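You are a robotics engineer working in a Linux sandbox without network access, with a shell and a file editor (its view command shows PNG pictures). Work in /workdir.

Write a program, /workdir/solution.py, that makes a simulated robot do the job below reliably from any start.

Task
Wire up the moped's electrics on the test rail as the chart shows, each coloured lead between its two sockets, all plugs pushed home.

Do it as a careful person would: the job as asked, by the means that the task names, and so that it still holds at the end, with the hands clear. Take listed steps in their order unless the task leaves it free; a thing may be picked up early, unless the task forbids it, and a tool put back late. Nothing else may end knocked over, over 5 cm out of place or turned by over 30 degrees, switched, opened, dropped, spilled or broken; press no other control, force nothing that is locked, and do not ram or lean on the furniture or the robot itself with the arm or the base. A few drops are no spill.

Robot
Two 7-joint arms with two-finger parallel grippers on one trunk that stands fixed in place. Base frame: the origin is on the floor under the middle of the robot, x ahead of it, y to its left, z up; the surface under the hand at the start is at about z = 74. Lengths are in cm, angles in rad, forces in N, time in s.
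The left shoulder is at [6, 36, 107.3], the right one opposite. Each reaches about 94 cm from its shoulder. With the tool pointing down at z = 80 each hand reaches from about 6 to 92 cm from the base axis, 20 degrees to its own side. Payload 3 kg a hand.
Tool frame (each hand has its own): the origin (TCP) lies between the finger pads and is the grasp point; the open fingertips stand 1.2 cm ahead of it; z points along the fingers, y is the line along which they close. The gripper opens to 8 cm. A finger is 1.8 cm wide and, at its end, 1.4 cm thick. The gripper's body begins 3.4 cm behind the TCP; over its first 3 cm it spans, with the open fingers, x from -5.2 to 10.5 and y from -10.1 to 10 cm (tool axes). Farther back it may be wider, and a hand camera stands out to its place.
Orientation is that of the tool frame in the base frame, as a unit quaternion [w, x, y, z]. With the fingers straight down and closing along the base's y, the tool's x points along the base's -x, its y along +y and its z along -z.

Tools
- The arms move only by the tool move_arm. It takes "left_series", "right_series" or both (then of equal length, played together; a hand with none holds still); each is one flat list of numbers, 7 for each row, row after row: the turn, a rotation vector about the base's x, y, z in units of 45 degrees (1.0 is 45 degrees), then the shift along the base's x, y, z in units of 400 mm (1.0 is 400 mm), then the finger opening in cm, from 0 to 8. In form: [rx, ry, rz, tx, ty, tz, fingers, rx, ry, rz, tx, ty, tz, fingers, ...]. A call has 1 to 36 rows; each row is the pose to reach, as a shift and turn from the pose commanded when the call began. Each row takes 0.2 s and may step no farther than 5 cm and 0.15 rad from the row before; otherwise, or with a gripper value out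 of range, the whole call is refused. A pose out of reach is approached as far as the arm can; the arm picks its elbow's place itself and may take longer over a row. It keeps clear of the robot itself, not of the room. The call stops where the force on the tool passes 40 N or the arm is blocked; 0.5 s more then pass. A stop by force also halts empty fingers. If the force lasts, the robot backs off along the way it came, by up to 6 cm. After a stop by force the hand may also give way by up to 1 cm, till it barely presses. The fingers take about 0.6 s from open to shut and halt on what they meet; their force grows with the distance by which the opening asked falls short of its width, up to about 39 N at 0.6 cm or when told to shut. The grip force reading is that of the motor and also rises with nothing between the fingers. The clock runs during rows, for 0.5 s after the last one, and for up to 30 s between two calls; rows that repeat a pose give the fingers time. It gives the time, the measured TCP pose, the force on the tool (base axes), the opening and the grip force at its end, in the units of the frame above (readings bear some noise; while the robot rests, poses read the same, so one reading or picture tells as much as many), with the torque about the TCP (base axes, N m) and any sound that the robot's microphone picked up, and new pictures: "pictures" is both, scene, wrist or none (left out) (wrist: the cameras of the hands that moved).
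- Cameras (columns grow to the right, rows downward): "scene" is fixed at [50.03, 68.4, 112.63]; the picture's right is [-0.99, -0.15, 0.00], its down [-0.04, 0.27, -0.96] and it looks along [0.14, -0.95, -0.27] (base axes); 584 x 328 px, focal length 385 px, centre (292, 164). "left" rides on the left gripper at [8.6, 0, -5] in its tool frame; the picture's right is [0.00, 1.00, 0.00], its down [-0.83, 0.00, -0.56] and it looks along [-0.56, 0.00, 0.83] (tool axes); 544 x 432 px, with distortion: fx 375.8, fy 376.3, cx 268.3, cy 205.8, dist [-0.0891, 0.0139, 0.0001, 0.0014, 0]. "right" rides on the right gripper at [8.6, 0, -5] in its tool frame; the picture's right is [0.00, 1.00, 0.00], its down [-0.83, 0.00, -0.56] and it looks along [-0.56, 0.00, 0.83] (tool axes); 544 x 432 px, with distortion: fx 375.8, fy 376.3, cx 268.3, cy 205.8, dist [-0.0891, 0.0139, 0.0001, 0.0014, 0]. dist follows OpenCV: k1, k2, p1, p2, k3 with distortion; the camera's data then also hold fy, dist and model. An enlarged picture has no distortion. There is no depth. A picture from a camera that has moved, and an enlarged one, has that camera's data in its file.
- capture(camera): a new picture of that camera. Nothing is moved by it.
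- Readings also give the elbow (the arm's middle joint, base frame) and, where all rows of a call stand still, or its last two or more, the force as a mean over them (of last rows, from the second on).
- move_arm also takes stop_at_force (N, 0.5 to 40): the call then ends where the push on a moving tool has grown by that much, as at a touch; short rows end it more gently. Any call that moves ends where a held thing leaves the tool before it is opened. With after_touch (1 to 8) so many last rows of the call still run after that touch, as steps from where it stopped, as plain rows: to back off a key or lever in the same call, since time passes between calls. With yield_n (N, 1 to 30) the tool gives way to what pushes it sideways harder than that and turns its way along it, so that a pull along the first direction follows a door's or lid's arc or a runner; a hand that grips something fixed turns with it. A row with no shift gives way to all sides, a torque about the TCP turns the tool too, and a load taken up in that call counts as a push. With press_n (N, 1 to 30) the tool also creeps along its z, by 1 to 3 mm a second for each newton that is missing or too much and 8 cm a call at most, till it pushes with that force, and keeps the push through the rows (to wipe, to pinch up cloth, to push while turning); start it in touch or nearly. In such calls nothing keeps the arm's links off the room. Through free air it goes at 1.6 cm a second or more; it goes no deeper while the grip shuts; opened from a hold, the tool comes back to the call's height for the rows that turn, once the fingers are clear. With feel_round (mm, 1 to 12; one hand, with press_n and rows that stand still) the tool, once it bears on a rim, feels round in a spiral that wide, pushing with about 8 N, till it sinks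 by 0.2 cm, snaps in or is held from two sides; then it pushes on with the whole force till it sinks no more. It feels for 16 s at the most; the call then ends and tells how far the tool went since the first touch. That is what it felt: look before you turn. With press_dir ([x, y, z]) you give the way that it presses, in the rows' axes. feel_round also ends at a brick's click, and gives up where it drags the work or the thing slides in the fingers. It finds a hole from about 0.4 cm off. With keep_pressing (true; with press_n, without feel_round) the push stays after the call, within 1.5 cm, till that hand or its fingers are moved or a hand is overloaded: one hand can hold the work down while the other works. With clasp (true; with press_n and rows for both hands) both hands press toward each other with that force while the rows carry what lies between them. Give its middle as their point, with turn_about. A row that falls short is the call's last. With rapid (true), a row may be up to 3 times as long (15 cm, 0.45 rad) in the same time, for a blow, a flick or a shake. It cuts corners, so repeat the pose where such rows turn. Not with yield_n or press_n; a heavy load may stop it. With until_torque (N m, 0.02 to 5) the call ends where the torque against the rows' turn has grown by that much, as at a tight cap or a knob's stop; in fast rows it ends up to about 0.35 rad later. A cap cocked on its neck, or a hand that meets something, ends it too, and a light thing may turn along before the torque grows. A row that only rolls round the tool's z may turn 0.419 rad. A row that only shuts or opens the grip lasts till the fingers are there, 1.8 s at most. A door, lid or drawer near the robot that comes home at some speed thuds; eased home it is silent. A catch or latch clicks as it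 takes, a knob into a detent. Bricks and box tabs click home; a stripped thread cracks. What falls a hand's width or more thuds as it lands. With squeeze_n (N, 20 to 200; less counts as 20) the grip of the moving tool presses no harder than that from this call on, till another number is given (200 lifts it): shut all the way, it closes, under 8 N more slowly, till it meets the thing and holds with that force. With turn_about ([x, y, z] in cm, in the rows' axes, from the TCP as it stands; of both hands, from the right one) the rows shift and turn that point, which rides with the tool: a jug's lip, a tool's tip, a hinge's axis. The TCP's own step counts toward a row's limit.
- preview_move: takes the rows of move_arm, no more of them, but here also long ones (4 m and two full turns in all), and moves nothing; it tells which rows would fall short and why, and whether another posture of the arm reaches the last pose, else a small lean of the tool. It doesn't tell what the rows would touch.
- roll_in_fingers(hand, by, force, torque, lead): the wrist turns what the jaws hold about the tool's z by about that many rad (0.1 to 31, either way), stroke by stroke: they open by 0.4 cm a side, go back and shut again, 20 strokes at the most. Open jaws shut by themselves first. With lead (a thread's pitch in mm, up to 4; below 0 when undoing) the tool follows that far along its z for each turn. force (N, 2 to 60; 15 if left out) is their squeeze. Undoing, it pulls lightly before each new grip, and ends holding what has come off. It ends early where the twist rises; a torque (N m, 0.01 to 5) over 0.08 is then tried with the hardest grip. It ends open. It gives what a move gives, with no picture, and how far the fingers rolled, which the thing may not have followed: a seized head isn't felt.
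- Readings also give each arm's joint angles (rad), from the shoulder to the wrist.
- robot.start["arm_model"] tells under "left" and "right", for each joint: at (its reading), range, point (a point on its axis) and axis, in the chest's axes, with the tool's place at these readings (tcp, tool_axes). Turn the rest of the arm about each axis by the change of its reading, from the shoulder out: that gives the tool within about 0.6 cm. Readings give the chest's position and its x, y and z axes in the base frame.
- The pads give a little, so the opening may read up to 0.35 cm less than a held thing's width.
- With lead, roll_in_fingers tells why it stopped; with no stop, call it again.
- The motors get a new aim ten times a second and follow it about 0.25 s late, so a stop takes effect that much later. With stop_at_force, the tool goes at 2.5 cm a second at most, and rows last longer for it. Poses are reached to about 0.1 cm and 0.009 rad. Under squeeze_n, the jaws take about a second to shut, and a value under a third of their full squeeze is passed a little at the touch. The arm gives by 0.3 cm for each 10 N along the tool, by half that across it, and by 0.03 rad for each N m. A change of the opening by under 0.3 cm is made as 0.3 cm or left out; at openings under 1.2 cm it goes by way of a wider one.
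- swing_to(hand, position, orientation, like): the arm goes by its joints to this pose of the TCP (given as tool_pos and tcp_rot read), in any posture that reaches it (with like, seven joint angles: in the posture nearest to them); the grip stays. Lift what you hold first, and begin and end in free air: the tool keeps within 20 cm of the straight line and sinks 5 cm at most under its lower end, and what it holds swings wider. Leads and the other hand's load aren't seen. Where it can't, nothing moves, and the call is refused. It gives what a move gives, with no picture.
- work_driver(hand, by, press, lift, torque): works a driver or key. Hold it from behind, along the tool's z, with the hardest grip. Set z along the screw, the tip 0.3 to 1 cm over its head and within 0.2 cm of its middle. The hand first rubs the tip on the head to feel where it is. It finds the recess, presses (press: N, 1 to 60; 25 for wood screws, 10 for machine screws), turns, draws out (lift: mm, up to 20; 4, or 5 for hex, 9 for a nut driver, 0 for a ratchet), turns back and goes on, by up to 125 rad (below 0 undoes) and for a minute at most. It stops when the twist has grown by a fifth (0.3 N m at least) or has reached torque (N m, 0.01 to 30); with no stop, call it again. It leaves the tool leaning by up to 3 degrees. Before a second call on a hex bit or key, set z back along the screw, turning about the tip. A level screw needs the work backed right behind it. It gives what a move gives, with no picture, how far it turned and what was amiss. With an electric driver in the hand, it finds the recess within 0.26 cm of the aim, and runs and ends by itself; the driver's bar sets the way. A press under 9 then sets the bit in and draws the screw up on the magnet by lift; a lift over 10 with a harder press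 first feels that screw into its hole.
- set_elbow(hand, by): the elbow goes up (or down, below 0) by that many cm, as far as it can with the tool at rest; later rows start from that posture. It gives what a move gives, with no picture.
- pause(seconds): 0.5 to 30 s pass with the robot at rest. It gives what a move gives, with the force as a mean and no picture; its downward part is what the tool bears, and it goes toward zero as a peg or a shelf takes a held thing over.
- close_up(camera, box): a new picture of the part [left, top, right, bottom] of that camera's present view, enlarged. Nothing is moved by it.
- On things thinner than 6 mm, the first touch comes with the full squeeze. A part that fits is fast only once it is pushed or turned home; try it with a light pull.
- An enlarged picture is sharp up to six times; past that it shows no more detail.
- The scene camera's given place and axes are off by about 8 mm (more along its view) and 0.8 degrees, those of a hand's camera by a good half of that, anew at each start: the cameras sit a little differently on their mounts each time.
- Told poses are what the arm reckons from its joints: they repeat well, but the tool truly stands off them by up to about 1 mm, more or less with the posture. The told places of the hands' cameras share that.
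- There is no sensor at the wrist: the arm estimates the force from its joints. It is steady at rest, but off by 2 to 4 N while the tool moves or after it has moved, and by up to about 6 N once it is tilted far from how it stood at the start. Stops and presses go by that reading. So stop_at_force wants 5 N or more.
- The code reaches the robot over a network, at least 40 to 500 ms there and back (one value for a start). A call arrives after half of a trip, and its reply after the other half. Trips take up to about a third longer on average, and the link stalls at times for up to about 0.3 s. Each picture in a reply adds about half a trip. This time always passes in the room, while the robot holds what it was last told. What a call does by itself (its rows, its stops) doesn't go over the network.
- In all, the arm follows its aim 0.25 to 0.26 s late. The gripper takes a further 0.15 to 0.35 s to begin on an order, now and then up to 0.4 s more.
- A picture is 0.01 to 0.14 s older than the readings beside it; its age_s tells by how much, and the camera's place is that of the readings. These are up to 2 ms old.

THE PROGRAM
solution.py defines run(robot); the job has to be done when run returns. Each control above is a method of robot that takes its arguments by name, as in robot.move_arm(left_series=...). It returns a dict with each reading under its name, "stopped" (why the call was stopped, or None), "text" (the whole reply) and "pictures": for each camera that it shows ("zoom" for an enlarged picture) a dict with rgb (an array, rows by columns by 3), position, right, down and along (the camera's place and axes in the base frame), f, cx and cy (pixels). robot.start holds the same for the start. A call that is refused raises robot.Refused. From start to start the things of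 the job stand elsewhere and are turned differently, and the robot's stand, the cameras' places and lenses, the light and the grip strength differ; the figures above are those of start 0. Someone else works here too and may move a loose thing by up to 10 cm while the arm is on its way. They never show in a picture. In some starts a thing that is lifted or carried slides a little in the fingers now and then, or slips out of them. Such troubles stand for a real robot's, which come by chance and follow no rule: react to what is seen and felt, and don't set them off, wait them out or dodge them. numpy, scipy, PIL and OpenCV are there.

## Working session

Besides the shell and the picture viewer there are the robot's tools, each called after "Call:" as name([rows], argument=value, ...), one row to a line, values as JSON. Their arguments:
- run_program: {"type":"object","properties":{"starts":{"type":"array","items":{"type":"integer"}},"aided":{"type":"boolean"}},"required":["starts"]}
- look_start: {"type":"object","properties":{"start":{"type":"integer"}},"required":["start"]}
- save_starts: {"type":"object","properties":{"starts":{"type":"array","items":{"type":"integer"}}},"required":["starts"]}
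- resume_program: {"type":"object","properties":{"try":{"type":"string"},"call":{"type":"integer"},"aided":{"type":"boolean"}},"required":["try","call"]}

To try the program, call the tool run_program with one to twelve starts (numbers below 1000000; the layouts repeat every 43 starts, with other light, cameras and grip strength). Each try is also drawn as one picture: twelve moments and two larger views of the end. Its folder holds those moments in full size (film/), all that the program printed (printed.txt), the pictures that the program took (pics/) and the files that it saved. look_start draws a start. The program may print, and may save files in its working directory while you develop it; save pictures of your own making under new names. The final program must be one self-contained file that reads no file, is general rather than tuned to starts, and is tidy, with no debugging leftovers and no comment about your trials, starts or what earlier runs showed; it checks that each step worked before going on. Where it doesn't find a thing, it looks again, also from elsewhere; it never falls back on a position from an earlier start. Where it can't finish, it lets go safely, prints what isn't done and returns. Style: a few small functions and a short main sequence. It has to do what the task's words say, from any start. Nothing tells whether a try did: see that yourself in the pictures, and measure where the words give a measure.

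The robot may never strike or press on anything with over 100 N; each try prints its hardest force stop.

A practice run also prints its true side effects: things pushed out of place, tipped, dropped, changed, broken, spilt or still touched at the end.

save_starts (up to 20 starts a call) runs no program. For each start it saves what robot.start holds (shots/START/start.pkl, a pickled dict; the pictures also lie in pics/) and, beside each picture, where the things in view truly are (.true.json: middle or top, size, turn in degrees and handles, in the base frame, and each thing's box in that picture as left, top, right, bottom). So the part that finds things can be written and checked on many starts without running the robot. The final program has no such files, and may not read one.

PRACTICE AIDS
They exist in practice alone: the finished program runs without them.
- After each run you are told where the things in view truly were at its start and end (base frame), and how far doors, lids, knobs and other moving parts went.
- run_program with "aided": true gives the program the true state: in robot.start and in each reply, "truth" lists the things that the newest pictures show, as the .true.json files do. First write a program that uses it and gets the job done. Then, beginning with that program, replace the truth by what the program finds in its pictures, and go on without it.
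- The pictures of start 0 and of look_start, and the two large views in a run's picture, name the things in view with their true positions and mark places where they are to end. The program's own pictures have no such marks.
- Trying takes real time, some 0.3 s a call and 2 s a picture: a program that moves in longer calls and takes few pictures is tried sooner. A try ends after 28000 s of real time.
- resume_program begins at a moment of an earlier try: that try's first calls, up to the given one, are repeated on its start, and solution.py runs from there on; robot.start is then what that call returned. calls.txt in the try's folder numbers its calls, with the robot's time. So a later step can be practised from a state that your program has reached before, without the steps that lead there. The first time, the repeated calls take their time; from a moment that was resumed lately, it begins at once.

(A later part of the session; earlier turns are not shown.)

```bash
cd /workdir && cat src/30_rail.py src/35_survey.py src/40_plugs.py
```

```text
# ---------------------------------------------------------------- the rail

class Rail:
    """The row of sockets: its middle, and the heading in which plugs go in."""

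    def __init__(self, middle, yaw):
        self.middle, self.yaw = np.array(middle, float), yaw
        self.inward, self.leftward = heading(yaw), heading(yaw + np.pi / 2)
        self.sockets = self.middle + np.outer(4.5 - np.arange(10), self.leftward) * SOCKET_PITCH

    def place(self, out, left, z):
        """The point so far out from the face and so far left of the middle, at height z."""
        return (self.middle - out * self.inward + left * self.leftward) * [1, 1, 0] + z * UP

    def out(self, points):
        return (self.middle - points) @ self.inward

    def left(self, points):
        return (points - self.middle) @ self.leftward


def find_rings(view):
    """The middles (pixels) of the light rings round free sockets."""
    grey = cv2.GaussianBlur(view.rgb.astype(np.float32).mean(2), (0, 0), 0.7)
    grey = cv2.resize(grey, None, fx=2, fy=2, interpolation=cv2.INTER_CUBIC)
    found = []
    for level in np.geomspace(25, 200, 14):
        outlines, family = cv2.findContours((grey > level).astype(np.uint8), cv2.RETR_CCOMP, cv2.CHAIN_APPROX_NONE)
        for outline, (_, _, child, parent) in zip(outlines, family[0] if outlines else []):
            if parent >= 0 or child < 0 or not 40 < len(outline) < 900:
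                continue
            centre, size, angle = cv2.fitEllipse(outline)
            c, s = np.cos(np.radians(angle)), np.sin(np.radians(angle))
            to_unit = np.array([[c, -s], [s, c]]) * 2 / np.maximum(size, 1)
            rim = np.linalg.norm((outline[:, 0] - centre) @ to_unit, axis=1)
            holes = [outlines[k][:, 0] for k in np.flatnonzero(family[0][:, 3] == family[0][child, 3])]
            hole = np.linalg.norm((max(holes, key=len) - centre) @ to_unit, axis=1)
            pixel = (np.array(centre) - 0.5) / 2
            width = max(size) / 4 * view.depth(view.on_plane(pixel, SOCKET_Z)[0]) / view.focal[0]
            if rim.std() < 0.012 + 0.6 / min(size) and hole.max() < 0.62 and hole.std() < 0.09 \
                    and 0.75 < width / RING_RADIUS < 1.4:
                found.append(pixel)
    rings = []
    for pixel in found:
        same = [other for other in found if np.hypot(*(other - pixel)) < 2.5]
        if len(same) > 1 and all(np.hypot(*(ring - pixel)) > 5 for ring in rings):
            rings.append(np.median(same, axis=0))
    return np.array(rings).reshape(-1, 2)


def rail_through(points):
    """The rail whose sockets best match these points, or None unless both end sockets are among them."""
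    best, most = None, 6
    for first in points:
        for last in points:
            span = first - last
            if span[1] > 0 and abs(np.linalg.norm(span) / (9 * SOCKET_PITCH) - 1) < 0.05:
                row = first - np.outer(np.arange(10) / 9, span)
                count = np.sum(np.linalg.norm(row[:, None] - points, axis=2).min(1) < 0.7)
                if count > most:
                    best, most = Rail((first + last) / 2, np.arctan2(-span[0], span[1])), count
    return best


def match_rings(view, rail, within):
    """Pairs (socket number, pixel) for the rings seen within so many cm of a socket."""
    pairs = []
    for pixel in find_rings(view):
        gaps = np.linalg.norm(view.pixels(rail.sockets) - pixel, axis=1) * view.depth(rail.sockets) / view.focal[0]
        if gaps.min() < within:
            pairs.append((int(gaps.argmin()), pixel))
    return pairs


def calibrate(views, rail):
    """Fits the rail and the camera's mount to the rings in views from several sides."""
    seen = [(view, match_rings(view, rail, 1.5)) for view in views]
    seen = [(view, [k for k, _ in pairs], np.array([p for _, p in pairs])) for view, pairs in seen if len(pairs) > 1]

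    def misses(x):
        sockets = Rail(x[:3], x[3]).sockets
        rings = [(View(view.picture, x[4:]).pixels(sockets[ks]) - pixels).ravel() / 0.4 for view, ks, pixels in seen]
        return np.concatenate(rings + [[(x[2] - SOCKET_Z) / 0.05], x[4:7] / 0.4, x[7:] / 0.008])

    x = least_squares(misses, np.r_[rail.middle, rail.yaw, np.zeros(6)], loss="soft_l1", f_scale=2).x
    return Rail(x[:3], x[3]), x[4:]


def find_rail(arm):
    """Looks for the row of sockets, from one place after another."""
    points = np.zeros((0, 3))
    for x, y, z in [(76, 0, 48), (76, 15, 38), (76, -15, 38), (70, 0, 55), (84, 0, 50)]:
        view = arm.look_at(np.array([x, y, SOCKET_Z]), z, 0, np.radians(20))
        for part in [view, arm.look([0, 100, 290, 330]), arm.look([254, 100, 544, 330])]:
            rings = find_rings(part)
            points = np.r_[points, part.on_plane(rings, SOCKET_Z)] if len(rings) else points
            rail = rail_through(points)
            if rail is not None:
                return rail
    raise Trouble("the rail's sockets were not found")


def survey(arm, rail):
    """Views this arm's half of the rail from several sides, and calibrates its camera on it."""
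    stations, views = [(0, 30, 0, 20), (4, 24, -35, 20), (8, 27, 0, -5), (14, 24, 35, 20), (14, 20, 0, 25)], []
    for farther in (0, 4, -3):
        views += [arm.look_at(rail.place(0, left * arm.sign, SOCKET_Z), distance + farther,
                              rail.yaw + np.radians(yaw) * arm.sign, np.radians(tilt))
                  for left, distance, yaw, tilt in stations]
        if sum(len(match_rings(view, rail, 1.5)) > 1 for view in views) >= 4:
            arm.rail, arm.mount = calibrate(views, rail)
            return
    raise Trouble(f"the {arm.side} camera does not show the sockets well enough")


# ---------------------------------------------------------------- plugs in pictures

class Plug:
    """The middle of a plug's body, and the way that its pin points."""

    def __init__(self, colour, centre, yaw, pitch=0.0, match=0.0):
        self.colour, self.centre, self.yaw, self.pitch, self.match = colour, np.array(centre), yaw, pitch, match
        self.axis = heading(yaw) * np.cos(pitch) + UP * np.sin(pitch)
        self.side = heading(yaw + np.pi / 2)

    def at(self, along):
        return self.centre + along * self.axis

    def circle(self, along, radius):
        angles = np.linspace(0, 2 * np.pi, 24, endpoint=False)[:, None]
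        return self.at(along) + radius * (np.cos(angles) * self.side + np.sin(angles) * np.cross(self.axis, self.side))

    def outside(self, view, pixels, rear, front):
        """How many pixels these lie outside the outline of the part between two circles (along, radius)."""
        corners = view.pixels(np.r_[self.circle(*rear), self.circle(*front)])
        hull = corners[cv2.convexHull(corners.astype(np.float32), returnPoints=False)[:, 0]]
        edges = np.roll(hull, -1, 0) - hull
        normals = np.c_[edges[:, 1], -edges[:, 0]] / np.linalg.norm(edges, axis=1, keepdims=True)
        return (pixels @ normals.T - (hull * normals).sum(1)).max(1)


def colour_shares(view, rail):
    """For each lead's colour, a picture of how much of each pixel has it (0 to 1)."""
    out, left = np.mgrid[1:45:0.5, -35:35:0.5].reshape(2, -1, 1)
    points = rail.place(out, left, TABLE_Z)
    columns, rows = view.pixels(points[view.shows(points)]).round().astype(int).T
    bench = np.median(view.rgb[rows, columns], axis=0).astype(np.float32) + 3
    ratio = (cv2.GaussianBlur(view.rgb.astype(np.float32), (0, 0), 0.8) + 3) / bench
    tint = np.log(ratio[..., ::2] / ratio[..., 1:2])
    shares = {}
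    for colour, (a, b) in TINTS.items():
        along = (tint[..., 0] * a + tint[..., 1] * b) / (a * a + b * b)
        across = np.abs(tint[..., 0] * b - tint[..., 1] * a) / (a * a + b * b)
        shares[colour] = np.clip((along - 0.15) / 0.7, 0, 1) * (across < 0.55 * along)
    light = ratio.min(2)
    around = cv2.medianBlur(np.clip(light[::4, ::4] * 80, 0, 255).astype(np.uint8), 31) / 80
    around = np.maximum(cv2.resize(around, light.shape[::-1]), 0.6)
    shares["white"] = np.clip((light / around - 1.15) / 0.6, 0, 1) * (np.linalg.norm(tint - 0.08, axis=2) < 0.3)
    return {colour: share.astype(np.float32) for colour, share in shares.items()}


def fit_lying_plug(view, shares, guess):
    """Fits the outline of a plug that lies on the bench to its colour in a picture."""
    scale = view.focal[0] / view.depth(guess.centre)
    stride = int(scale / 14) + 1
    pixels = np.mgrid[:view.rgb.shape[1]:stride, :view.rgb.shape[0]:stride].reshape(2, -1).T
    pixels = pixels[np.abs(pixels - view.pixels(guess.centre)).max(1) < 4 * scale]
    pixels = pixels[guess.outside(view, pixels, (-2.4, 1.15), (2.0, 1.15)) < 0]
    there = {colour: share[pixels[:, 1], pixels[:, 0]] for colour, share in shares.items()}
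    seen = there.pop(guess.colour)
    uncovered = np.max(list(there.values()), 0) < np.maximum(seen, 0.25)
    pixels, seen = pixels[uncovered], seen[uncovered]
    parts = [((-BODY_HALF, BODY_RADIUS), (BODY_HALF, BODY_RADIUS)),
             ((-BODY_HALF - SLEEVE_LENGTH, 0.28), (-BODY_HALF, 0.38)), ((-3.2, 0.19), (-BODY_HALF, 0.19))]

    def posed(x):
        return Plug(guess.colour, at_height(guess.centre[:2] + x[:2], LYING_Z), wrap(guess.yaw + x[2]))

    def drawn(plug):
        outside = np.min([plug.outside(view, pixels, *part) for part in parts], 0)
        return 0.5 - 0.5 * np.tanh(outside / (0.7 + 0.02 * scale))

    if len(seen) < 50:
        return posed(np.zeros(3))
    plug = posed(least_squares(lambda x: drawn(posed(x)) - seen, np.zeros(3),
                               x_scale=0.2, xtol=1e-3, ftol=1e-3, max_nfev=20).x)
    plug.match = 1 - np.abs(drawn(plug) - seen).sum() / max(drawn(plug).sum(), 1)
    return plug


def find_circle(view, rail, centres, radius, degrees):
    """Of these centres, the one whose circle, facing out from the rail, is best outlined on black at these angles."""
    light = np.log(cv2.GaussianBlur(view.rgb.astype(np.float32), (0, 0), 1.5).max(2) + 5)
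    spokes = np.outer(np.cos(np.radians(degrees)), rail.leftward) + np.outer(np.sin(np.radians(degrees)), UP)
    inner, outer = [map_coordinates(light, view.pixels(centres[:, None] + r * spokes).T[::-1], order=1, mode="nearest")
                    for r in (radius - 0.04, radius + 0.04)]
    scores = np.tanh((inner - outer) / 0.4).mean(0)
    return centres[scores.argmax()], scores.max()


def find_hole(view, rail, socket, degrees):
    """Where this picture shows the socket, by the edge of its ring."""
    shifts = np.mgrid[-0.4:0.41:0.02, -0.4:0.41:0.02].reshape(2, -1).T @ [rail.leftward, UP]
    hole, score = find_circle(view, rail, rail.sockets[socket] + shifts, RING_RADIUS, degrees)
    return hole if score > 0.8 else rail.sockets[socket]


def find_gap(view, rail, colour, socket):
    """How far the plug in this socket stands out from home, by its shoulder; None if no such plug is there."""
    hole, outs = find_hole(view, rail, socket, np.arange(-10, 191, 10)), np.arange(1.2, 4.6, 0.02)
    flanks = hole - outs[:, None, None] * rail.inward + np.outer([0.5, -0.5], rail.leftward) - 0.3 * UP
    share = map_coordinates(colour_shares(view, rail)[colour], view.pixels(flanks).T[::-1], order=1).mean(0)
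    if share[outs < 2 * BODY_HALF].mean() < 0.2:
        return None
    return outs[np.cumsum(share - 0.5 * share[outs < 2 * BODY_HALF].mean()).argmax()] - 2 * BODY_HALF


def find_held_plug(view, rail, expected):
    """The plug between the fingers, seen from behind: by the rims of its rear and its front."""
    ray = expected.at(-BODY_HALF) - view.eye
    shifts = np.mgrid[-0.8:0.81:0.1, -0.36:0.37:0.02, -0.7:0.71:0.02].reshape(3, -1).T
    rears = expected.at(-BODY_HALF) + shifts @ [ray / np.linalg.norm(ray), rail.leftward, UP]
    rear, rear_score = find_circle(view, rail, rears, BODY_RADIUS, np.r_[-60:21:10, 160:241:10])
    pitches = np.radians(np.arange(-12, 25, 0.25))[:, None]
    fronts = rear + 2 * BODY_HALF * (np.cos(pitches) * rail.inward + np.sin(pitches) * UP)
    front, front_score = find_circle(view, rail, fronts, BODY_RADIUS, np.arange(50, 131, 10))
    pitch = np.arcsin((front - rear)[2] / (2 * BODY_HALF))
    return Plug(expected.colour, (rear + front) / 2, rail.yaw, pitch, min(rear_score, front_score))
```

```bash
cd /workdir && cat src/50_bench.py src/60_steps.py src/70_main.py
```

```text
# ---------------------------------------------------------------- the leads on the bench

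CELL = 0.15


def grown(mask, by):
    size = 2 * round(by / CELL) + 1
    return cv2.dilate(mask.astype(np.uint8), cv2.getStructuringElement(cv2.MORPH_ELLIPSE, (size, size))) > 0


def pieces(mask):
    return cv2.connectedComponents(mask.astype(np.uint8))[0] - 1


def without_specks(mask):
    _, labels, stats, _ = cv2.connectedComponentsWithStats(mask.astype(np.uint8))
    return mask & (stats[:, cv2.CC_STAT_AREA] * CELL ** 2 > 1.1)[labels]


class Bench:
    """A plan of the leads in front of the rail; each cell is taken from the picture that sees it most from above."""

    def __init__(self, views, rail, filled):
        self.views, self.rail, self.filled = views, rail, filled
        self.shares = [colour_shares(view, rail) for view in views]
        self.out, self.left = np.mgrid[47.5:0.3:-CELL, -42:42:CELL]
        self.points = rail.place(self.out[..., None], self.left[..., None], TABLE_Z + 0.4)
        pixels = [view.pixels(self.points).astype(np.float32) for view in views]
        slants = np.array([np.where(view.shows(self.points, 8) & (at[..., 1] < FINGER_ROW),
                                    apart(self.points, view.eye), np.inf) for view, at in zip(views, pixels)])
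        self.source = slants.argmin(0)
        self.plans = {colour: np.choose(self.source, [cv2.remap(shares[colour], at, None, cv2.INTER_LINEAR)
                                                      for shares, at in zip(self.shares, pixels)])
                      * np.isfinite(slants.min(0)) for colour in WIRING}
        self.masks = {colour: without_specks(plan > 0.25) for colour, plan in self.plans.items()}

    def cells(self, points):
        rows = np.round((self.out[0, 0] - self.rail.out(points)) / CELL).astype(int)
        columns = np.round((self.rail.left(points) - self.left[0, 0]) / CELL).astype(int)
        return np.clip(rows, 0, self.out.shape[0] - 1), np.clip(columns, 0, self.out.shape[1] - 1)

    def free_sockets(self, colour):
        return [socket for socket in WIRING[colour] if socket not in self.filled]

    def others(self, colour):
        """Where the other leads are. Those in sockets hang above the bench, so they get a margin."""
        return np.any([grown(mask, 0 if len(self.free_sockets(other)) == 2 else 0.8)
                       for other, mask in self.masks.items() if other != colour], 0)

    def guesses(self, colour):
        """Rough poses of whatever has a plug's shape."""
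        x, y = np.mgrid[-24:25, -24:25] * CELL
        yaws, scores = np.radians(np.arange(-180, 180, 12)), []
        for yaw in yaws:
            along, across = x * np.cos(yaw) + y * np.sin(yaw), np.abs(y * np.cos(yaw) - x * np.sin(yaw))
            areas = [(0.8, (np.abs(along) < 1.2) & (across < 0.55)),
                     (0.2, (np.abs(along + 2.3) < 0.5) & (across < 0.2)),
                     (-0.5, (np.abs(along) < 1.2) & (np.abs(across - 1.15) < 0.2)),
                     (-0.3, (np.abs(along - 2.4) < 0.4) & (across < 0.5))]
            kernel = sum(weight * area / area.sum() for weight, area in areas)
            scores.append(cv2.filter2D(self.plans[colour], -1, kernel, borderType=cv2.BORDER_CONSTANT))
        best, way = np.max(scores, 0), np.argmax(scores, 0)
        for socket in set(WIRING[colour]) & self.filled:
            best[apart(self.points, self.rail.sockets[socket]) < 2.8] = 0
        while best.max() > 0.4:
            cell = np.unravel_index(best.argmax(), best.shape)
            yield Plug(colour, at_height(self.points[cell], LYING_Z), self.rail.yaw + yaws[way[cell]])
            best[apart(self.points, self.points[cell]) < 1.3] = 0

    def plugs(self, colour):
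        """The lead's loose plugs, from left to right."""
        fits, kept = [], []
        for _, guess in zip(range(4), self.guesses(colour)):
            source = self.source[self.cells(guess.centre)]
            fits += [fit_lying_plug(self.views[source], self.shares[source], Plug(colour, guess.centre, yaw))
                     for yaw in (guess.yaw, guess.yaw + np.pi)]
        for plug in sorted(fits, key=lambda plug: -plug.match):
            if plug.match > 0.5 and all(apart(plug.centre, other.centre) > 1.2 for other in kept):
                kept.append(plug)
        return sorted(kept[:len(self.free_sockets(colour))], key=lambda plug: -self.rail.left(plug.centre))

    def fingers_fit(self, colour, others, point, yaw, opening):
        """Whether the open fingers can come down round this point with nothing but its own lead between them."""
        along, across = np.mgrid[-1.7:1.7:0.1, -1:1.01:0.04].reshape(2, -1, 1)
        across = across * (opening / 2 + FINGER_THICKNESS + 0.2)
        cells = self.cells(point + along * heading(yaw) + across * heading(yaw + np.pi / 2))
        own = self.masks[colour][cells] & (np.abs(across[:, 0]) > opening / 2 + 0.1)
        return np.sum(others[cells] | own) < 4

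    def in_lane(self, colour, other):
        """Whether the lead lies where the other one will hang when it is plugged in."""
        high, low = self.rail.left(self.rail.sockets[WIRING[other]])
        lane = (self.out < LOOP_DEPTH + 1.5) & (self.left > low - 2) & (self.left < high + 2)
        return np.sum(self.masks[colour] & lane) * CELL ** 2 > 0.6

    def lies_on(self, colour, other):
        """Whether the lead crosses over the other one, which then shows in pieces."""
        under = self.masks[other]
        return pieces(under | grown(self.masks[colour] & grown(under, 0.8), 0.6) & grown(under, 0.8)) < pieces(under)

    def trace(self, colour, start):
        """The length of cable from this point to each cell of the lead."""
        mask = self.masks[colour]
        way = (grown(mask, 0.3) | grown(mask, 1.2) & self.others(colour)).astype(np.uint8)
        lengths, reached = np.full(mask.shape, np.inf), (apart(self.points, start) < 0.8).astype(np.uint8)
        for count in range(int(LEAD_LENGTH / CELL)):
            shape = cv2.MORPH_CROSS if count % 2 else cv2.MORPH_RECT
            reached = cv2.dilate(reached, cv2.getStructuringElement(shape, (3, 3))) & way
            lengths[(reached > 0) & mask & np.isinf(lengths)] = 0.8 + count * CELL
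        return lengths

    def cable_at(self, colour, point):
        """The middle and the heading of the stretch of cable round this point, or None if it is no plain stretch."""
        near = self.points[self.masks[colour] & (apart(self.points, point) < 1.4)]
        if len(near) < 12:
            return None
        spreads, axes = np.linalg.eigh(np.cov(near[:, :2].T))
        if spreads[0] > 0.27 ** 2 or spreads[1] < 0.6 ** 2:
            return None
        return near.mean(0), wrap(2 * (np.arctan2(axes[1, 1], axes[0, 1]) - self.rail.yaw)) / 2 + self.rail.yaw

    def far_end(self, colour):
        """The end of the lead that lies farthest along it from the rail, for when no plug can be made out."""
        points = self.points[self.masks[colour]]
        if not len(points):
            raise Trouble(f"the {colour} lead was not seen")
        anchors = [self.rail.sockets[socket] for socket in WIRING[colour] if socket in self.filled]
        start = points[(apart(points, anchors[0]) if anchors else self.rail.out(points)).argmin()]
        return points[np.nan_to_num(self.trace(colour, start)[self.masks[colour]], posinf=0).argmax()]

    def free_spot(self, colour, end, trail):
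        """Where to put the point of a lead that is trail cm from its end, so that this end comes to lie in the open."""
        spots = self.points[(self.out < 43.5) & (self.out > 12) & (np.abs(self.left) < 30)][::47]
        spots = spots[apart(spots[:, None], SHOULDERS).min(1) > LEAST_REACH]
        for socket in set(WIRING[colour]) & self.filled:
            strain = apart(spots, self.rail.sockets[socket]) - (LEAD_LENGTH - 10 - trail)
            spots = spots[strain <= max(strain.min(), 0)]
        ends = spots + (end - spots) * np.minimum(trail / np.maximum(apart(spots, end), 0.1), 1)[:, None]
        staying = self.others(colour) | self.masks[colour] & (trail < LEAD_LENGTH / 3)
        crowd = cv2.GaussianBlur(staying.astype(np.float32), (0, 0), 2.5 / CELL)
        on_way = crowd[self.cells(np.linspace(np.broadcast_to(end, spots.shape), spots, 20))].mean(0)
        aside = np.abs(self.rail.left(ends) - self.rail.left(self.rail.sockets[WIRING[colour]]).mean())
        costs = 150 * crowd[self.cells(ends)] + (0.15 + 8 * on_way) * apart(spots, end) + 0.15 * aside \
            - np.minimum(self.rail.out(ends), LOOP_DEPTH + 7)
        return spots[costs.argmin()]


def look_over(arms, filled, attempt):
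    """Maps the bench, each hand its own half, from places that differ a little from one attempt to the next."""
    rail, shift, views = arms[0].rail, 2.5 * np.sin(2.2 * attempt), []
    for arm in sorted(arms, key=lambda arm: arm.sign * arm.position[1]):
        if arm.twisted:
            arm.park()
        for out in (11, 26):
            views.append(arm.look_at(rail.place(out, 15 * arm.sign + shift, TABLE_Z), 43, rail.yaw, np.radians(-18)))
    return Bench(views, rail, filled)


# ---------------------------------------------------------------- taking, towing and plugging in

def yaw_with_room(rail, point, yaw, tilt, leeway):
    """The heading nearest to yaw at which a hand at this point clears the rail and the plugs in it, or None."""
    for change in np.radians(np.arange(0, leeway + 1, 3)):
        trial = yaw - change * np.sign(wrap(yaw - rail.yaw))
        corners = point + hand_turn(trial, tilt).apply(HAND_CORNERS)
        if np.all(rail.out(corners) > np.where(corners[:, 2] < SOCKET_Z + 0.4, 3.6, 0.7)):
            return trial
    return None


def plan_grip(bench, plug):
    """The hand's heading and opening for this plug, or None if it cannot be taken cleanly."""
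    point = at_height(plug.at(-GRIP_BACK), GRIP_Z)
    yaw = yaw_with_room(bench.rail, point, plug.yaw, TILT, 21)
    if yaw is None:
        return None
    opening = OPENING + 2 * abs(np.sin(plug.yaw - yaw))
    return (yaw, opening) if bench.fingers_fit(plug.colour, bench.others(plug.colour), point, yaw, opening) else None


def plan_pinch(bench, colour, end, wanted):
    """A free place on the cable about wanted cm from this end: its point, the hand's heading and that length."""
    lengths, others = bench.trace(colour, end), bench.others(colour)
    usable = (lengths > 3.5) & (lengths < wanted + 14) & (np.abs(bench.left) < 38)
    points, lengths = bench.points[usable][::5], lengths[usable][::5]
    for index in np.argsort(np.abs(lengths - wanted)):
        stretch = bench.cable_at(colour, points[index])
        if stretch is not None:
            point = at_height(stretch[0], PINCH_Z)
            yaw = yaw_with_room(bench.rail, point, stretch[1], 0, 36)
            if yaw is not None and bench.fingers_fit(colour, others, point, yaw, OPENING):
                return point, yaw, lengths[index]
    raise Trouble(f"no free place to take the {colour} lead by")


def close_on(arm, point, turn, least, most):
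    """Comes down to the point and shuts the fingers on something of a width between least and most."""
    arm.travel(point + 4 * UP, turn)
    arm.move(point, step=0.6, stop_at_force=8)
    if arm.position[2] > point[2] + 0.25:
        raise Trouble("the fingers came down on something")
    arm.move(opening=0)
    if not least < arm.width < most:
        raise Trouble(f"the fingers shut to {arm.width:.2f} cm, which is not what they came for")


def lift(arm):
    """Lifts what the hand holds over the other leads; if it is caught, it is put back."""
    low = arm.aim
    if not arm.move(at_height(low, CARRY_Z), step=2, stop_at_force=12):
        arm.move(low + 0.3 * UP, step=1, stop_at_force=12)
        raise Trouble("the lead was caught or slipped away as it was lifted")


def set_down(arm, spot, z):
    """Lays what the hand holds on the bench at this spot, or as near to it as it gets, and lets go."""
    arm.move(at_height(spot, CARRY_Z), step=2, stop_at_force=12)
    arm.move(at_height(arm.aim, z + 0.4), step=1, stop_at_force=8)
    arm.let_go()


def tow(arms, bench, colour, in_way, attempt):
    """Draws a lead to free ground by its cable: by the middle, or by one end if the other is beside it or plugged in."""
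    rail, loose = bench.rail, len(bench.free_sockets(colour)) == 2
    ends = [plug.centre for plug in bench.plugs(colour)] or [bench.far_end(colour)]
    end, paired = min(ends, key=rail.out), len(ends) == 2 and apart(*ends) < 4
    whole = loose and (in_way or not paired)
    wanted = (LEAD_LENGTH / 2, LEAD_LENGTH / 2, 6, 13) if whole else (5, 5, 9, 13)
    point, yaw, trail = plan_pinch(bench, colour, end, wanted[attempt % 4])
    spot, turn = bench.free_spot(colour, end, trail), hand_turn(yaw, 0)
    arm = arm_for(arms, [(point, turn), (at_height(spot, PINCH_Z), turn)]) or arm_for(arms, [(point, turn)])
    if arm is None:
        raise Trouble(f"neither hand reaches the {colour} lead")
    arm.travel(at_height(point, SAFE_Z), turn, OPENING)
    arm.travel(point + 7 * UP)
    stretch = Bench([arm.look()], arm.rail, bench.filled).cable_at(colour, point)
    if stretch is None:
        raise Trouble(f"the {colour} lead is not where it was")
    close_on(arm, at_height(stretch[0], PINCH_Z), turn, 0.08, 0.7)
    away = at_height(point - end, 0) / apart(point, end)
    away -= max(away @ rail.inward, 0) * rail.inward
    arm.travel(arm.aim + np.clip(43 - rail.out(point), 0, 4) * away + 2 * UP, stop_at_force=12)
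    if not loose:
        lift(arm)
    set_down(arm, spot, PINCH_Z)


def home_pose(rail, socket):
    """Where the TCP is when a plug that sits as it was taken is home in this socket."""
    position = rail.sockets[socket] - (BODY_HALF + GRIP_BACK) * rail.inward + (GRIP_Z - LYING_Z) * UP
    return position, hand_turn(rail.yaw, TILT)


def pick(arm, plug, yaw, opening):
    """Has a last look at the plug from close by, takes it and lifts it."""
    turn = hand_turn(yaw, TILT)
    above = at_height(plug.at(-GRIP_BACK), GRIP_Z) - turn.apply([0, 0, 7])
    arm.travel(at_height(above, SAFE_Z), turn, opening)
    arm.travel(above)
    view = arm.look()
    near = fit_lying_plug(view, colour_shares(view, arm.rail), plug)
    if near.match < 0.55 or apart(near.centre, plug.centre) > 0.9 or abs(wrap(near.yaw - plug.yaw)) > 0.35:
        raise Trouble(f"the {plug.colour} plug is not where it was")
    close_on(arm, at_height(near.centre - GRIP_BACK * heading(yaw), GRIP_Z), turn, 0.95, 1.36)
    lift(arm)


def carry(arm, socket):
    """Brings the held plug over the other leads to the front of its socket."""
    rail, (home, turn) = arm.rail, home_pose(arm.rail, socket)
    arm.travel(rail.place(np.clip(rail.out(arm.aim), 12, 20), rail.left(home), CARRY_Z), turn, step=2)
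    arm.travel(at_height(home - 2.6 * rail.inward, CARRY_Z), step=2)


def insert(arm, colour, socket):
    """Sights the held plug against the socket, lines it up and pushes it in."""
    rail, (nominal, turn) = arm.rail, home_pose(arm.rail, socket)
    for _ in range(2):
        arm.travel(nominal - 2.6 * rail.inward - 1.4 * UP, turn, step=1.5)
        view = arm.look(FINGER_BOX)
        expected = Plug(colour, arm.position + GRIP_BACK * rail.inward - (GRIP_Z - LYING_Z) * UP, rail.yaw)
        plug, hole = find_held_plug(view, rail, expected), find_hole(view, rail, socket, np.arange(-125, -54, 7))
        if plug.match < 0.7 or not -9 < np.degrees(plug.pitch) < 6 or plug.centre[2] < expected.centre[2] - 0.5:
            raise Trouble(f"the {colour} plug sits badly in the fingers")
        level = Rotation.from_rotvec(plug.pitch * rail.leftward)
        home = hole - level.apply(plug.at(BODY_HALF) - arm.position)
        arm.travel(home - (PIN_LENGTH + 0.5) * rail.inward, level * turn, step=1)
        arm.move(home, step=0.3, stop_at_force=12)
        snapped = arm.snapped | arm.press(rail.inward)
        if snapped or (home - arm.position) @ rail.inward < 0.5:
            return
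        arm.move(home - 2.6 * rail.inward, step=0.6)
    raise Trouble(f"the {colour} plug did not go into {SOCKETS[socket]}")


def release(arm):
    """Lets go of a plug in its socket and draws back along the fingers."""
    arm.move(opening=OPENING)
    arm.travel(arm.aim - arm.aim_turn.apply([0, 0, 6]), stop_at_force=14)


def deliver(arm, bench, colour, socket):
    """Leaves the held plug in its socket; if that fails, lays it down again."""
    try:
        carry(arm, socket)
        insert(arm, colour, socket)
    except Trouble:
        if arm.width > 0.1 and arm.move(at_height(arm.aim, CARRY_Z), stop_at_force=12):
            set_down(arm, bench.free_spot(colour, arm.position, 0), GRIP_Z)
        raise
    bench.filled.add(socket)
    release(arm)


def push_on(arm, socket, gap):
    """Pushes on the shoulder of a plug in its socket, with the fingers shut behind it."""
    behind = arm.rail.sockets[socket] - (2 * BODY_HALF + gap + 1.5) * arm.rail.inward + 0.4 * UP
    close_on(arm, behind, hand_turn(arm.rail.yaw, TILT), 0.08, 1.36)
    arm.press(arm.rail.inward)
    release(arm)


def unplug(arm, socket, gap):
    """Takes a plug by its body and draws it out of its socket."""
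    home, turn = home_pose(arm.rail, socket)
    close_on(arm, home - gap * arm.rail.inward, turn, 0.95, 1.36)
    arm.travel(home - 2.6 * arm.rail.inward, step=0.3)


def make_sure(arm, bench, socket):
    """Looks whether the plug is home. One that is nearly home is pushed on; one that is stuck is put in anew."""
    rail, colour, pushed = arm.rail, next(colour for colour in WIRING if socket in WIRING[colour]), False
    for _ in range(5):
        view = arm.look_at(rail.sockets[socket] - BODY_HALF * rail.inward, 18, rail.yaw, 0, MIDDLE_BOX)
        gap = find_gap(view, rail, colour, socket)
        if gap is None:
            bench.filled.discard(socket)
            raise Trouble(f"the {colour} plug is not in {SOCKETS[socket]}")
        if gap < HOME_GAP:
            return
        pushed = gap < STUCK_GAP and not pushed
        if pushed:
            push_on(arm, socket, gap)
        else:
            unplug(arm, socket, gap)
            bench.filled.discard(socket)
            deliver(arm, bench, colour, socket)
    raise Trouble(f"the {colour} plug was not seen home in {SOCKETS[socket]}")


def plug_in(arms, bench, plug, socket):
    """Takes this plug to its socket; tells whether it could be taken as it lies."""
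    grip, (home, turn) = plan_grip(bench, plug), home_pose(bench.rail, socket)
    arm = grip and arm_for(arms, [(at_height(plug.centre, z), hand_turn(grip[0], TILT)) for z in (SAFE_Z, GRIP_Z)]
                           + [(home + 1.5 * bench.rail.inward, turn)])
    if arm is None:
        return False
    pick(arm, plug, *grip)
    deliver(arm, bench, plug.colour, socket)
    make_sure(arm, bench, socket)
    return True


# ---------------------------------------------------------------- the job

def next_lead(bench, tows, setbacks):
    """The lead to go on with, and whether it is only to be towed out of the way."""
    loose = [colour for colour in WIRING if len(bench.free_sockets(colour)) == 2]
    begun = [colour for colour in WIRING if len(bench.free_sockets(colour)) == 1]

    def on_top(colour):
        return [other for other in loose if other != colour and not tows[other] and bench.lies_on(other, colour)]

    def in_way(colour):
        return [other for other in loose if other != colour and tows[other] < 3 and bench.in_lane(other, colour)] \
            + on_top(colour) if colour in loose else []

    colour = min(begun + loose, key=lambda colour: (setbacks[colour] // 5, len(in_way(colour))))
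    if in_way(colour):
        blocker = min(in_way(colour), key=lambda other: len(on_top(other)))
        return (on_top(blocker) or [blocker])[0], True
    trapped = any(bench.in_lane(colour, other) and bench.lies_on(other, colour) for other in WIRING if other not in loose)
    return colour, colour in loose and trapped and tows[colour] < 3


def next_plug(bench, colour, towed):
    """The plug to put in next, with its socket. Of two, the one ahead goes first, so that the other stays uncovered."""
    plugs, sockets = bench.plugs(colour), bench.free_sockets(colour)
    if len(plugs) < (1 if towed else len(sockets)):
        return None
    way = bench.rail.left(bench.rail.sockets[sockets]).mean() - np.mean([bench.rail.left(plug.centre) for plug in plugs])
    return (plugs[0], sockets[0]) if way > 0 else (plugs[-1], sockets[-1])


def take_step(arms, bench, tows, setbacks):
    """Puts one plug in. If its lead is in the way, lies badly or has failed twice running, tows that instead."""
    colour, tow_only = next_lead(bench, tows, setbacks)
    setbacks[colour] += 1
    choice = None if tow_only or setbacks[colour] % 3 == 0 else next_plug(bench, colour, tows[colour])
    if choice and plug_in(arms, bench, *choice):
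        setbacks[colour] = 0
        return
    tows[colour] += 1
    tow(arms, bench, colour, tow_only, tows[colour] - 1)
    setbacks[colour] -= tow_only


def check_all(arms, bench, home):
    """Makes sure of every plug once more, and notes the sockets whose plugs are home."""
    home.clear()
    for arm, other, sockets in [(arms[0], arms[1], range(5)), (arms[1], arms[0], range(5, 10))]:
        other.park()
        for socket in bench.filled.intersection(sockets):
            with going_on(arms):
                make_sure(arm, bench, socket)
                home.add(socket)


@contextmanager
def going_on(arms):
    """After a setback the hands let go and rise, and the work goes on."""
    try:
        yield
    except (Trouble, arms[0].robot.Refused) as trouble:
        print("Setback:", trouble)
        for arm in arms:
            arm.let_go()


def wire_up(arms, home):
    filled, tows, setbacks = set(), Counter(), Counter()
    for step in range(MOST_STEPS):
        with going_on(arms):
            bench = look_over(arms, filled, step)
            if len(filled) < len(SOCKETS) and step < MOST_STEPS - 1:
                take_step(arms, bench, tows, setbacks)
            if len(filled) == len(SOCKETS) or step == MOST_STEPS - 1:
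                check_all(arms, bench, home)
        if len(home) == len(SOCKETS):
            return


def run(robot):
    left, right = arms = [Arm(robot, "left"), Arm(robot, "right")]
    home = set()
    with going_on(arms):
        right.park()
        rail = find_rail(left)
        survey(left, rail)
        left.park()
        survey(right, rail)
        wire_up(arms, home)
    for arm in arms:
        with going_on(arms):
            arm.park()
    missing = [name for socket, name in enumerate(SOCKETS) if socket not in home]
    print("Not done: no plug was seen home in " + ", ".join(missing) if missing else "All ten plugs are home.")
```

```bash
cd /workdir && cat dev_tail.py ed.py sm.py lg.py t15.py mkexp.py; ls
```

```text
# ---- development logging (not part of the final program)
import pickle, functools, time
np.set_printoptions(precision=2, suppress=True, linewidth=200)
_LOG = []
_CLOCK = [0]
def note(*a): print(f"[{len(_LOG)} {_CLOCK[0]:.0f}s]", *a, file=open('notes.txt', 'a'))
class Logged:
    def __init__(s, robot): s._r = robot; _LOG.append(('start', {}, robot.start))
    def __getattr__(s, n):
        a = getattr(s._r, n)
        if n in ('start', 'Refused'): return a
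        def f(**k):
            r = a(**k); _LOG.append((n, k, r)); _CLOCK[0] = r.get('clock') or _CLOCK[0]
            if r.get('stopped') and 'stop_at_force' not in k: note('   STOP', r['stopped'][:110])
            if n == 'preview_move' and 'fall short' in r['text']: note('   preview', list(k)[0][:5], r['text'][:160].replace('\n', ' '))
            return r
        return f
def _s(v):
    if isinstance(v, Plug): return f"{v.colour}({v.centre[0]:.1f},{v.centre[1]:.1f},{np.degrees(v.yaw):.0f}d,p{np.degrees(v.pitch):.1f},m{v.match:.2f})"
    if isinstance(v, Arm): return v.side
    if isinstance(v, (tuple, list)): return '(' + ' '.join(_s(x) for x in v if not isinstance(x, (Bench, View, Rail, Counter, Rotation))) + ')'
    if isinstance(v, float): return f"{v:.2f}"
    return str(v)
def _trace(name, extra=None, args=True):
    g = globals()[name]
    def f(*a):
        try: r = g(*a)
        except Trouble as e: raise
        note(name, _s(a) if args else '', '->', _s(r), extra(a, r) if extra else ''); return r
    globals()[name] = f
_BENCH = []
def _cam(v): return [k['camera'] for n, k, r in _LOG[-12:] if n == 'capture' and any(p is v.picture for p in r['pictures'].values())]
_lo = look_over
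def look_over(arm, filled, attempt):
    b = _lo(arm, filled, attempt); _BENCH.append((len(_LOG), [(v.picture, [a.mount for a in arm if a.side in _cam(v)][0]) for v in b.views], 0, b.rail.middle, b.rail.yaw, set(filled))); note('--- step', attempt, sorted(filled)); return b
for _n in ('next_lead', 'next_plug', 'plan_grip', 'plan_pinch'): _trace(_n, args=False)
_trace('close_on', lambda a, r: f"w {a[0].width} dz {a[0].position[2] - a[1][2]:.2f}", False)
_trace('find_held_plug', lambda a, r: r.centre - a[2].centre, False)
_trace('set_down')
_trace('find_gap', lambda a, r: a[3], False)
_trace('insert', lambda a, r: f"{a[0].position - home_pose(a[0].rail, a[2])[0]} F{a[0].force}")
_press = Arm.press
def _p(s, d):
    x, sn = s.position[0], s.snapped; r = _press(s, d); note('press', f"moved {s.position[0] - x:.2f} snap {sn},{r}"); return r
Arm.press = _p
_print = print
def print(*a, **k):
    _print(*a, **k)
    if not k: note('!!', *a)
_run = run
def run(robot):
    try: _run(Logged(robot))
    finally:
        note('end cpu', round(time.process_time())); pickle.dump(_LOG, open('log.pkl', 'wb')); pickle.dump(_BENCH, open('bench.pkl', 'wb'))
def sub(f,a,b):
    s=open('/workdir/src/'+f).read(); assert s.count(a)==1,(s.count(a),a); open('/workdir/src/'+f,'w').write(s.replace(a,b))
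def cut(f,a,b,new):
    s=open('/workdir/src/'+f).read(); i=s.index(a); j=s.index(b,i+1) if b else len(s); open('/workdir/src/'+f,'w').write(s[:i]+new+s[j:])
import sys,re,glob
for pat in sys.argv[1:]:
  for d in sorted(glob.glob(f'runs/{pat}*')):
    out=[];step=-1
    for l in open(d+'/notes.txt'):
        l=l.strip(); b=l.split('] ',1)[1]
        if b.startswith('--- step'): step+=1; out.append(f'|{step}')
        elif b.startswith('next_lead'): m=re.search(r'\((\w+) (\S+)\)',b); out.append(m[1][0].upper()+('!' if 'True' in m[2] else ''))
        elif b.startswith('next_plug'):
            m=re.search(r',(-?\d+)d,.*m(\S+)\) (\d)',b); out.append(f'{m[3]}@{m[1]}'+(f' m{m[2]}' if float(m[2])<0.75 else '') if m else 'noplug')
        elif b.startswith('plan_grip') and 'None' in b: out.append('unclear')
        elif b.startswith('plan_pinch'): out.append('tow'+str(round(float(b.split()[-1][:-1]))))
        elif b.startswith('find_held'):
            m=re.search(r'p(\S+),m(\S+)\) \[(.*)\]',b); v=[float(x) for x in m[3].split()]
            if abs(float(m[1]))>2.5 or float(m[2])<0.8 or abs(v[2])>0.17 or abs(v[0])>0.45: out.append(f'held(p{m[1]} m{m[2]} x{v[0]} z{v[2]})')
        elif b.startswith('press') and 'True' not in b: out.append('NOSNAP')
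        elif b.startswith('find_gap'):
            g=b.split()[2]
            if g=='None' or abs(float(g))>0.08: out.append(f'gap{b.split()[3]}={g}')
        elif b.startswith('!!'): out.append('<'+l.split()[0][1:]+' '+b[3:].replace('Setback: ','')[:100]+'>')
        elif 'STOP' in b: out.append('STOP:'+re.sub(r'.*hand\): ','',b)[:52])
        elif 'preview' in b: out.append('noreach')
        elif b.startswith('end'): out.append(l)
    print(d[5:],' '.join(out))
import sys,pickle,numpy as np
np.set_printoptions(precision=2,suppress=True,linewidth=200)
for spec in sys.argv[1:]:
    run,a,b=spec.split(':'); L=pickle.load(open(f'runs/{run}/log.pkl','rb'))
    for i in range(int(a),int(b)+1):
        n,k,r=L[i]
        if n!='move_arm': print(i,n, r['text'][:200].replace('\n',' ') if n=='preview_move' else ''); continue
        s='left' if 'left_series' in k else 'right'; ser=np.array(k[s+'_series'])
        print(i,s[0],len(ser)//7,'d',ser[-4:-1]*40,'o%.1f'%ser[-1],{x:y for x,y in k.items() if x in('stop_at_force','press_n')} or '','->',np.array(r[s+'_tool_pos']),'F',np.array(r[s+'_force']),'w',r[s+'_grip_width'],r[s+'_grip_force'],'STOP' if r['stopped'] else '','snap' if 'snap' in r['text'] else '', np.array(r[s+'_joint angles']).round(1) if len(sys.argv[0]) and __import__('os').environ.get('J') else '')
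from prog import *
import pickle,t8,glob,sys
from mont import mont
from show import lab
np.set_printoptions(precision=2,suppress=True,linewidth=200,sign=' ')
ims=[]
for spec in sys.argv[2:]:
    run,idx=spec.split(':'); L=pickle.load(open(f'runs/{run}/log.pkl','rb')); M=t8.mounts(L); print(run,{s:M[s][1]*[1,1,1,57,57,57] for s in M})
    for a in map(int,idx.split(',')):
        i=max(i for i,(n,k,r) in enumerate(L[:a+1]) if n=='close_up' and k['box']==FINGER_BOX); n,k,r=L[i]
        s=k['camera']; rail=Rail(M[s][0].middle,M[s][0].yaw); v=View(r['pictures']['zoom'],M[s][1]); P=np.array(L[i-1][2][s+'_tool_pos'])
        e=Plug('x',P+GRIP_BACK*rail.inward-(GRIP_Z-LYING_Z)*UP,rail.yaw); p=find_held_plug(v,rail,e)
        print(i,s,p.centre-e.centre,round(np.degrees(p.pitch),1),round(p.match,2),L[i-1][2][s+'_grip_width'])
        im=np.clip(lab(i,r['pictures']['zoom'])*1.8,0,255).astype(np.uint8)
        for q in v.pixels(np.r_[p.circle(-1.3,.64),p.circle(1.3,.64)[2:11]]): cv2.circle(im,tuple(q.round().astype(int)),2,(255,0,255),-1)
        ims.append(im[:,90:450])
mont(ims,int(sys.argv[1]),'tmp/a.png',0.85)
import sys,pickle,t8,numpy as np
run,body=sys.argv[1:3]
L=pickle.load(open(f'runs/{run}/log.pkl','rb')); M=t8.mounts(L)
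s=open('prog.py').read()+"\nnp.set_printoptions(precision=2,suppress=True,linewidth=200,sign=' ')\nM="+repr({k:(v[0].middle.tolist(),float(v[0].yaw),v[1].tolist()) for k,v in M.items()})+"""
def setup(robot):
    arms=[Arm(robot,'left'),Arm(robot,'right')]
    for a in arms: a.rail=Rail(*M[a.side][:2]); a.mount=np.array(M[a.side][2]); a.opening=0 if a.width<1.5 else OPENING
    return arms
"""+open(body).read()
open('solution.py','w').write(s)
build.sh
bv.py
dev_log.py
dev_tail.py
ed.py
geo.py
jt.py
lg.py
lib_explore.py
mkexp.py
mont.py
old
ov.py
pics
prog.py
runs
shots
show.py
sm.py
solution.py
src
start0
t1.py
t10.py
t11.py
t12.py
t13.py
t14.py
t15.py
t2.py
t3.py
t4.py
t5.py
t6.py
t7.py
t8.py
t9.py
tmp
truth.py
v1.py
```

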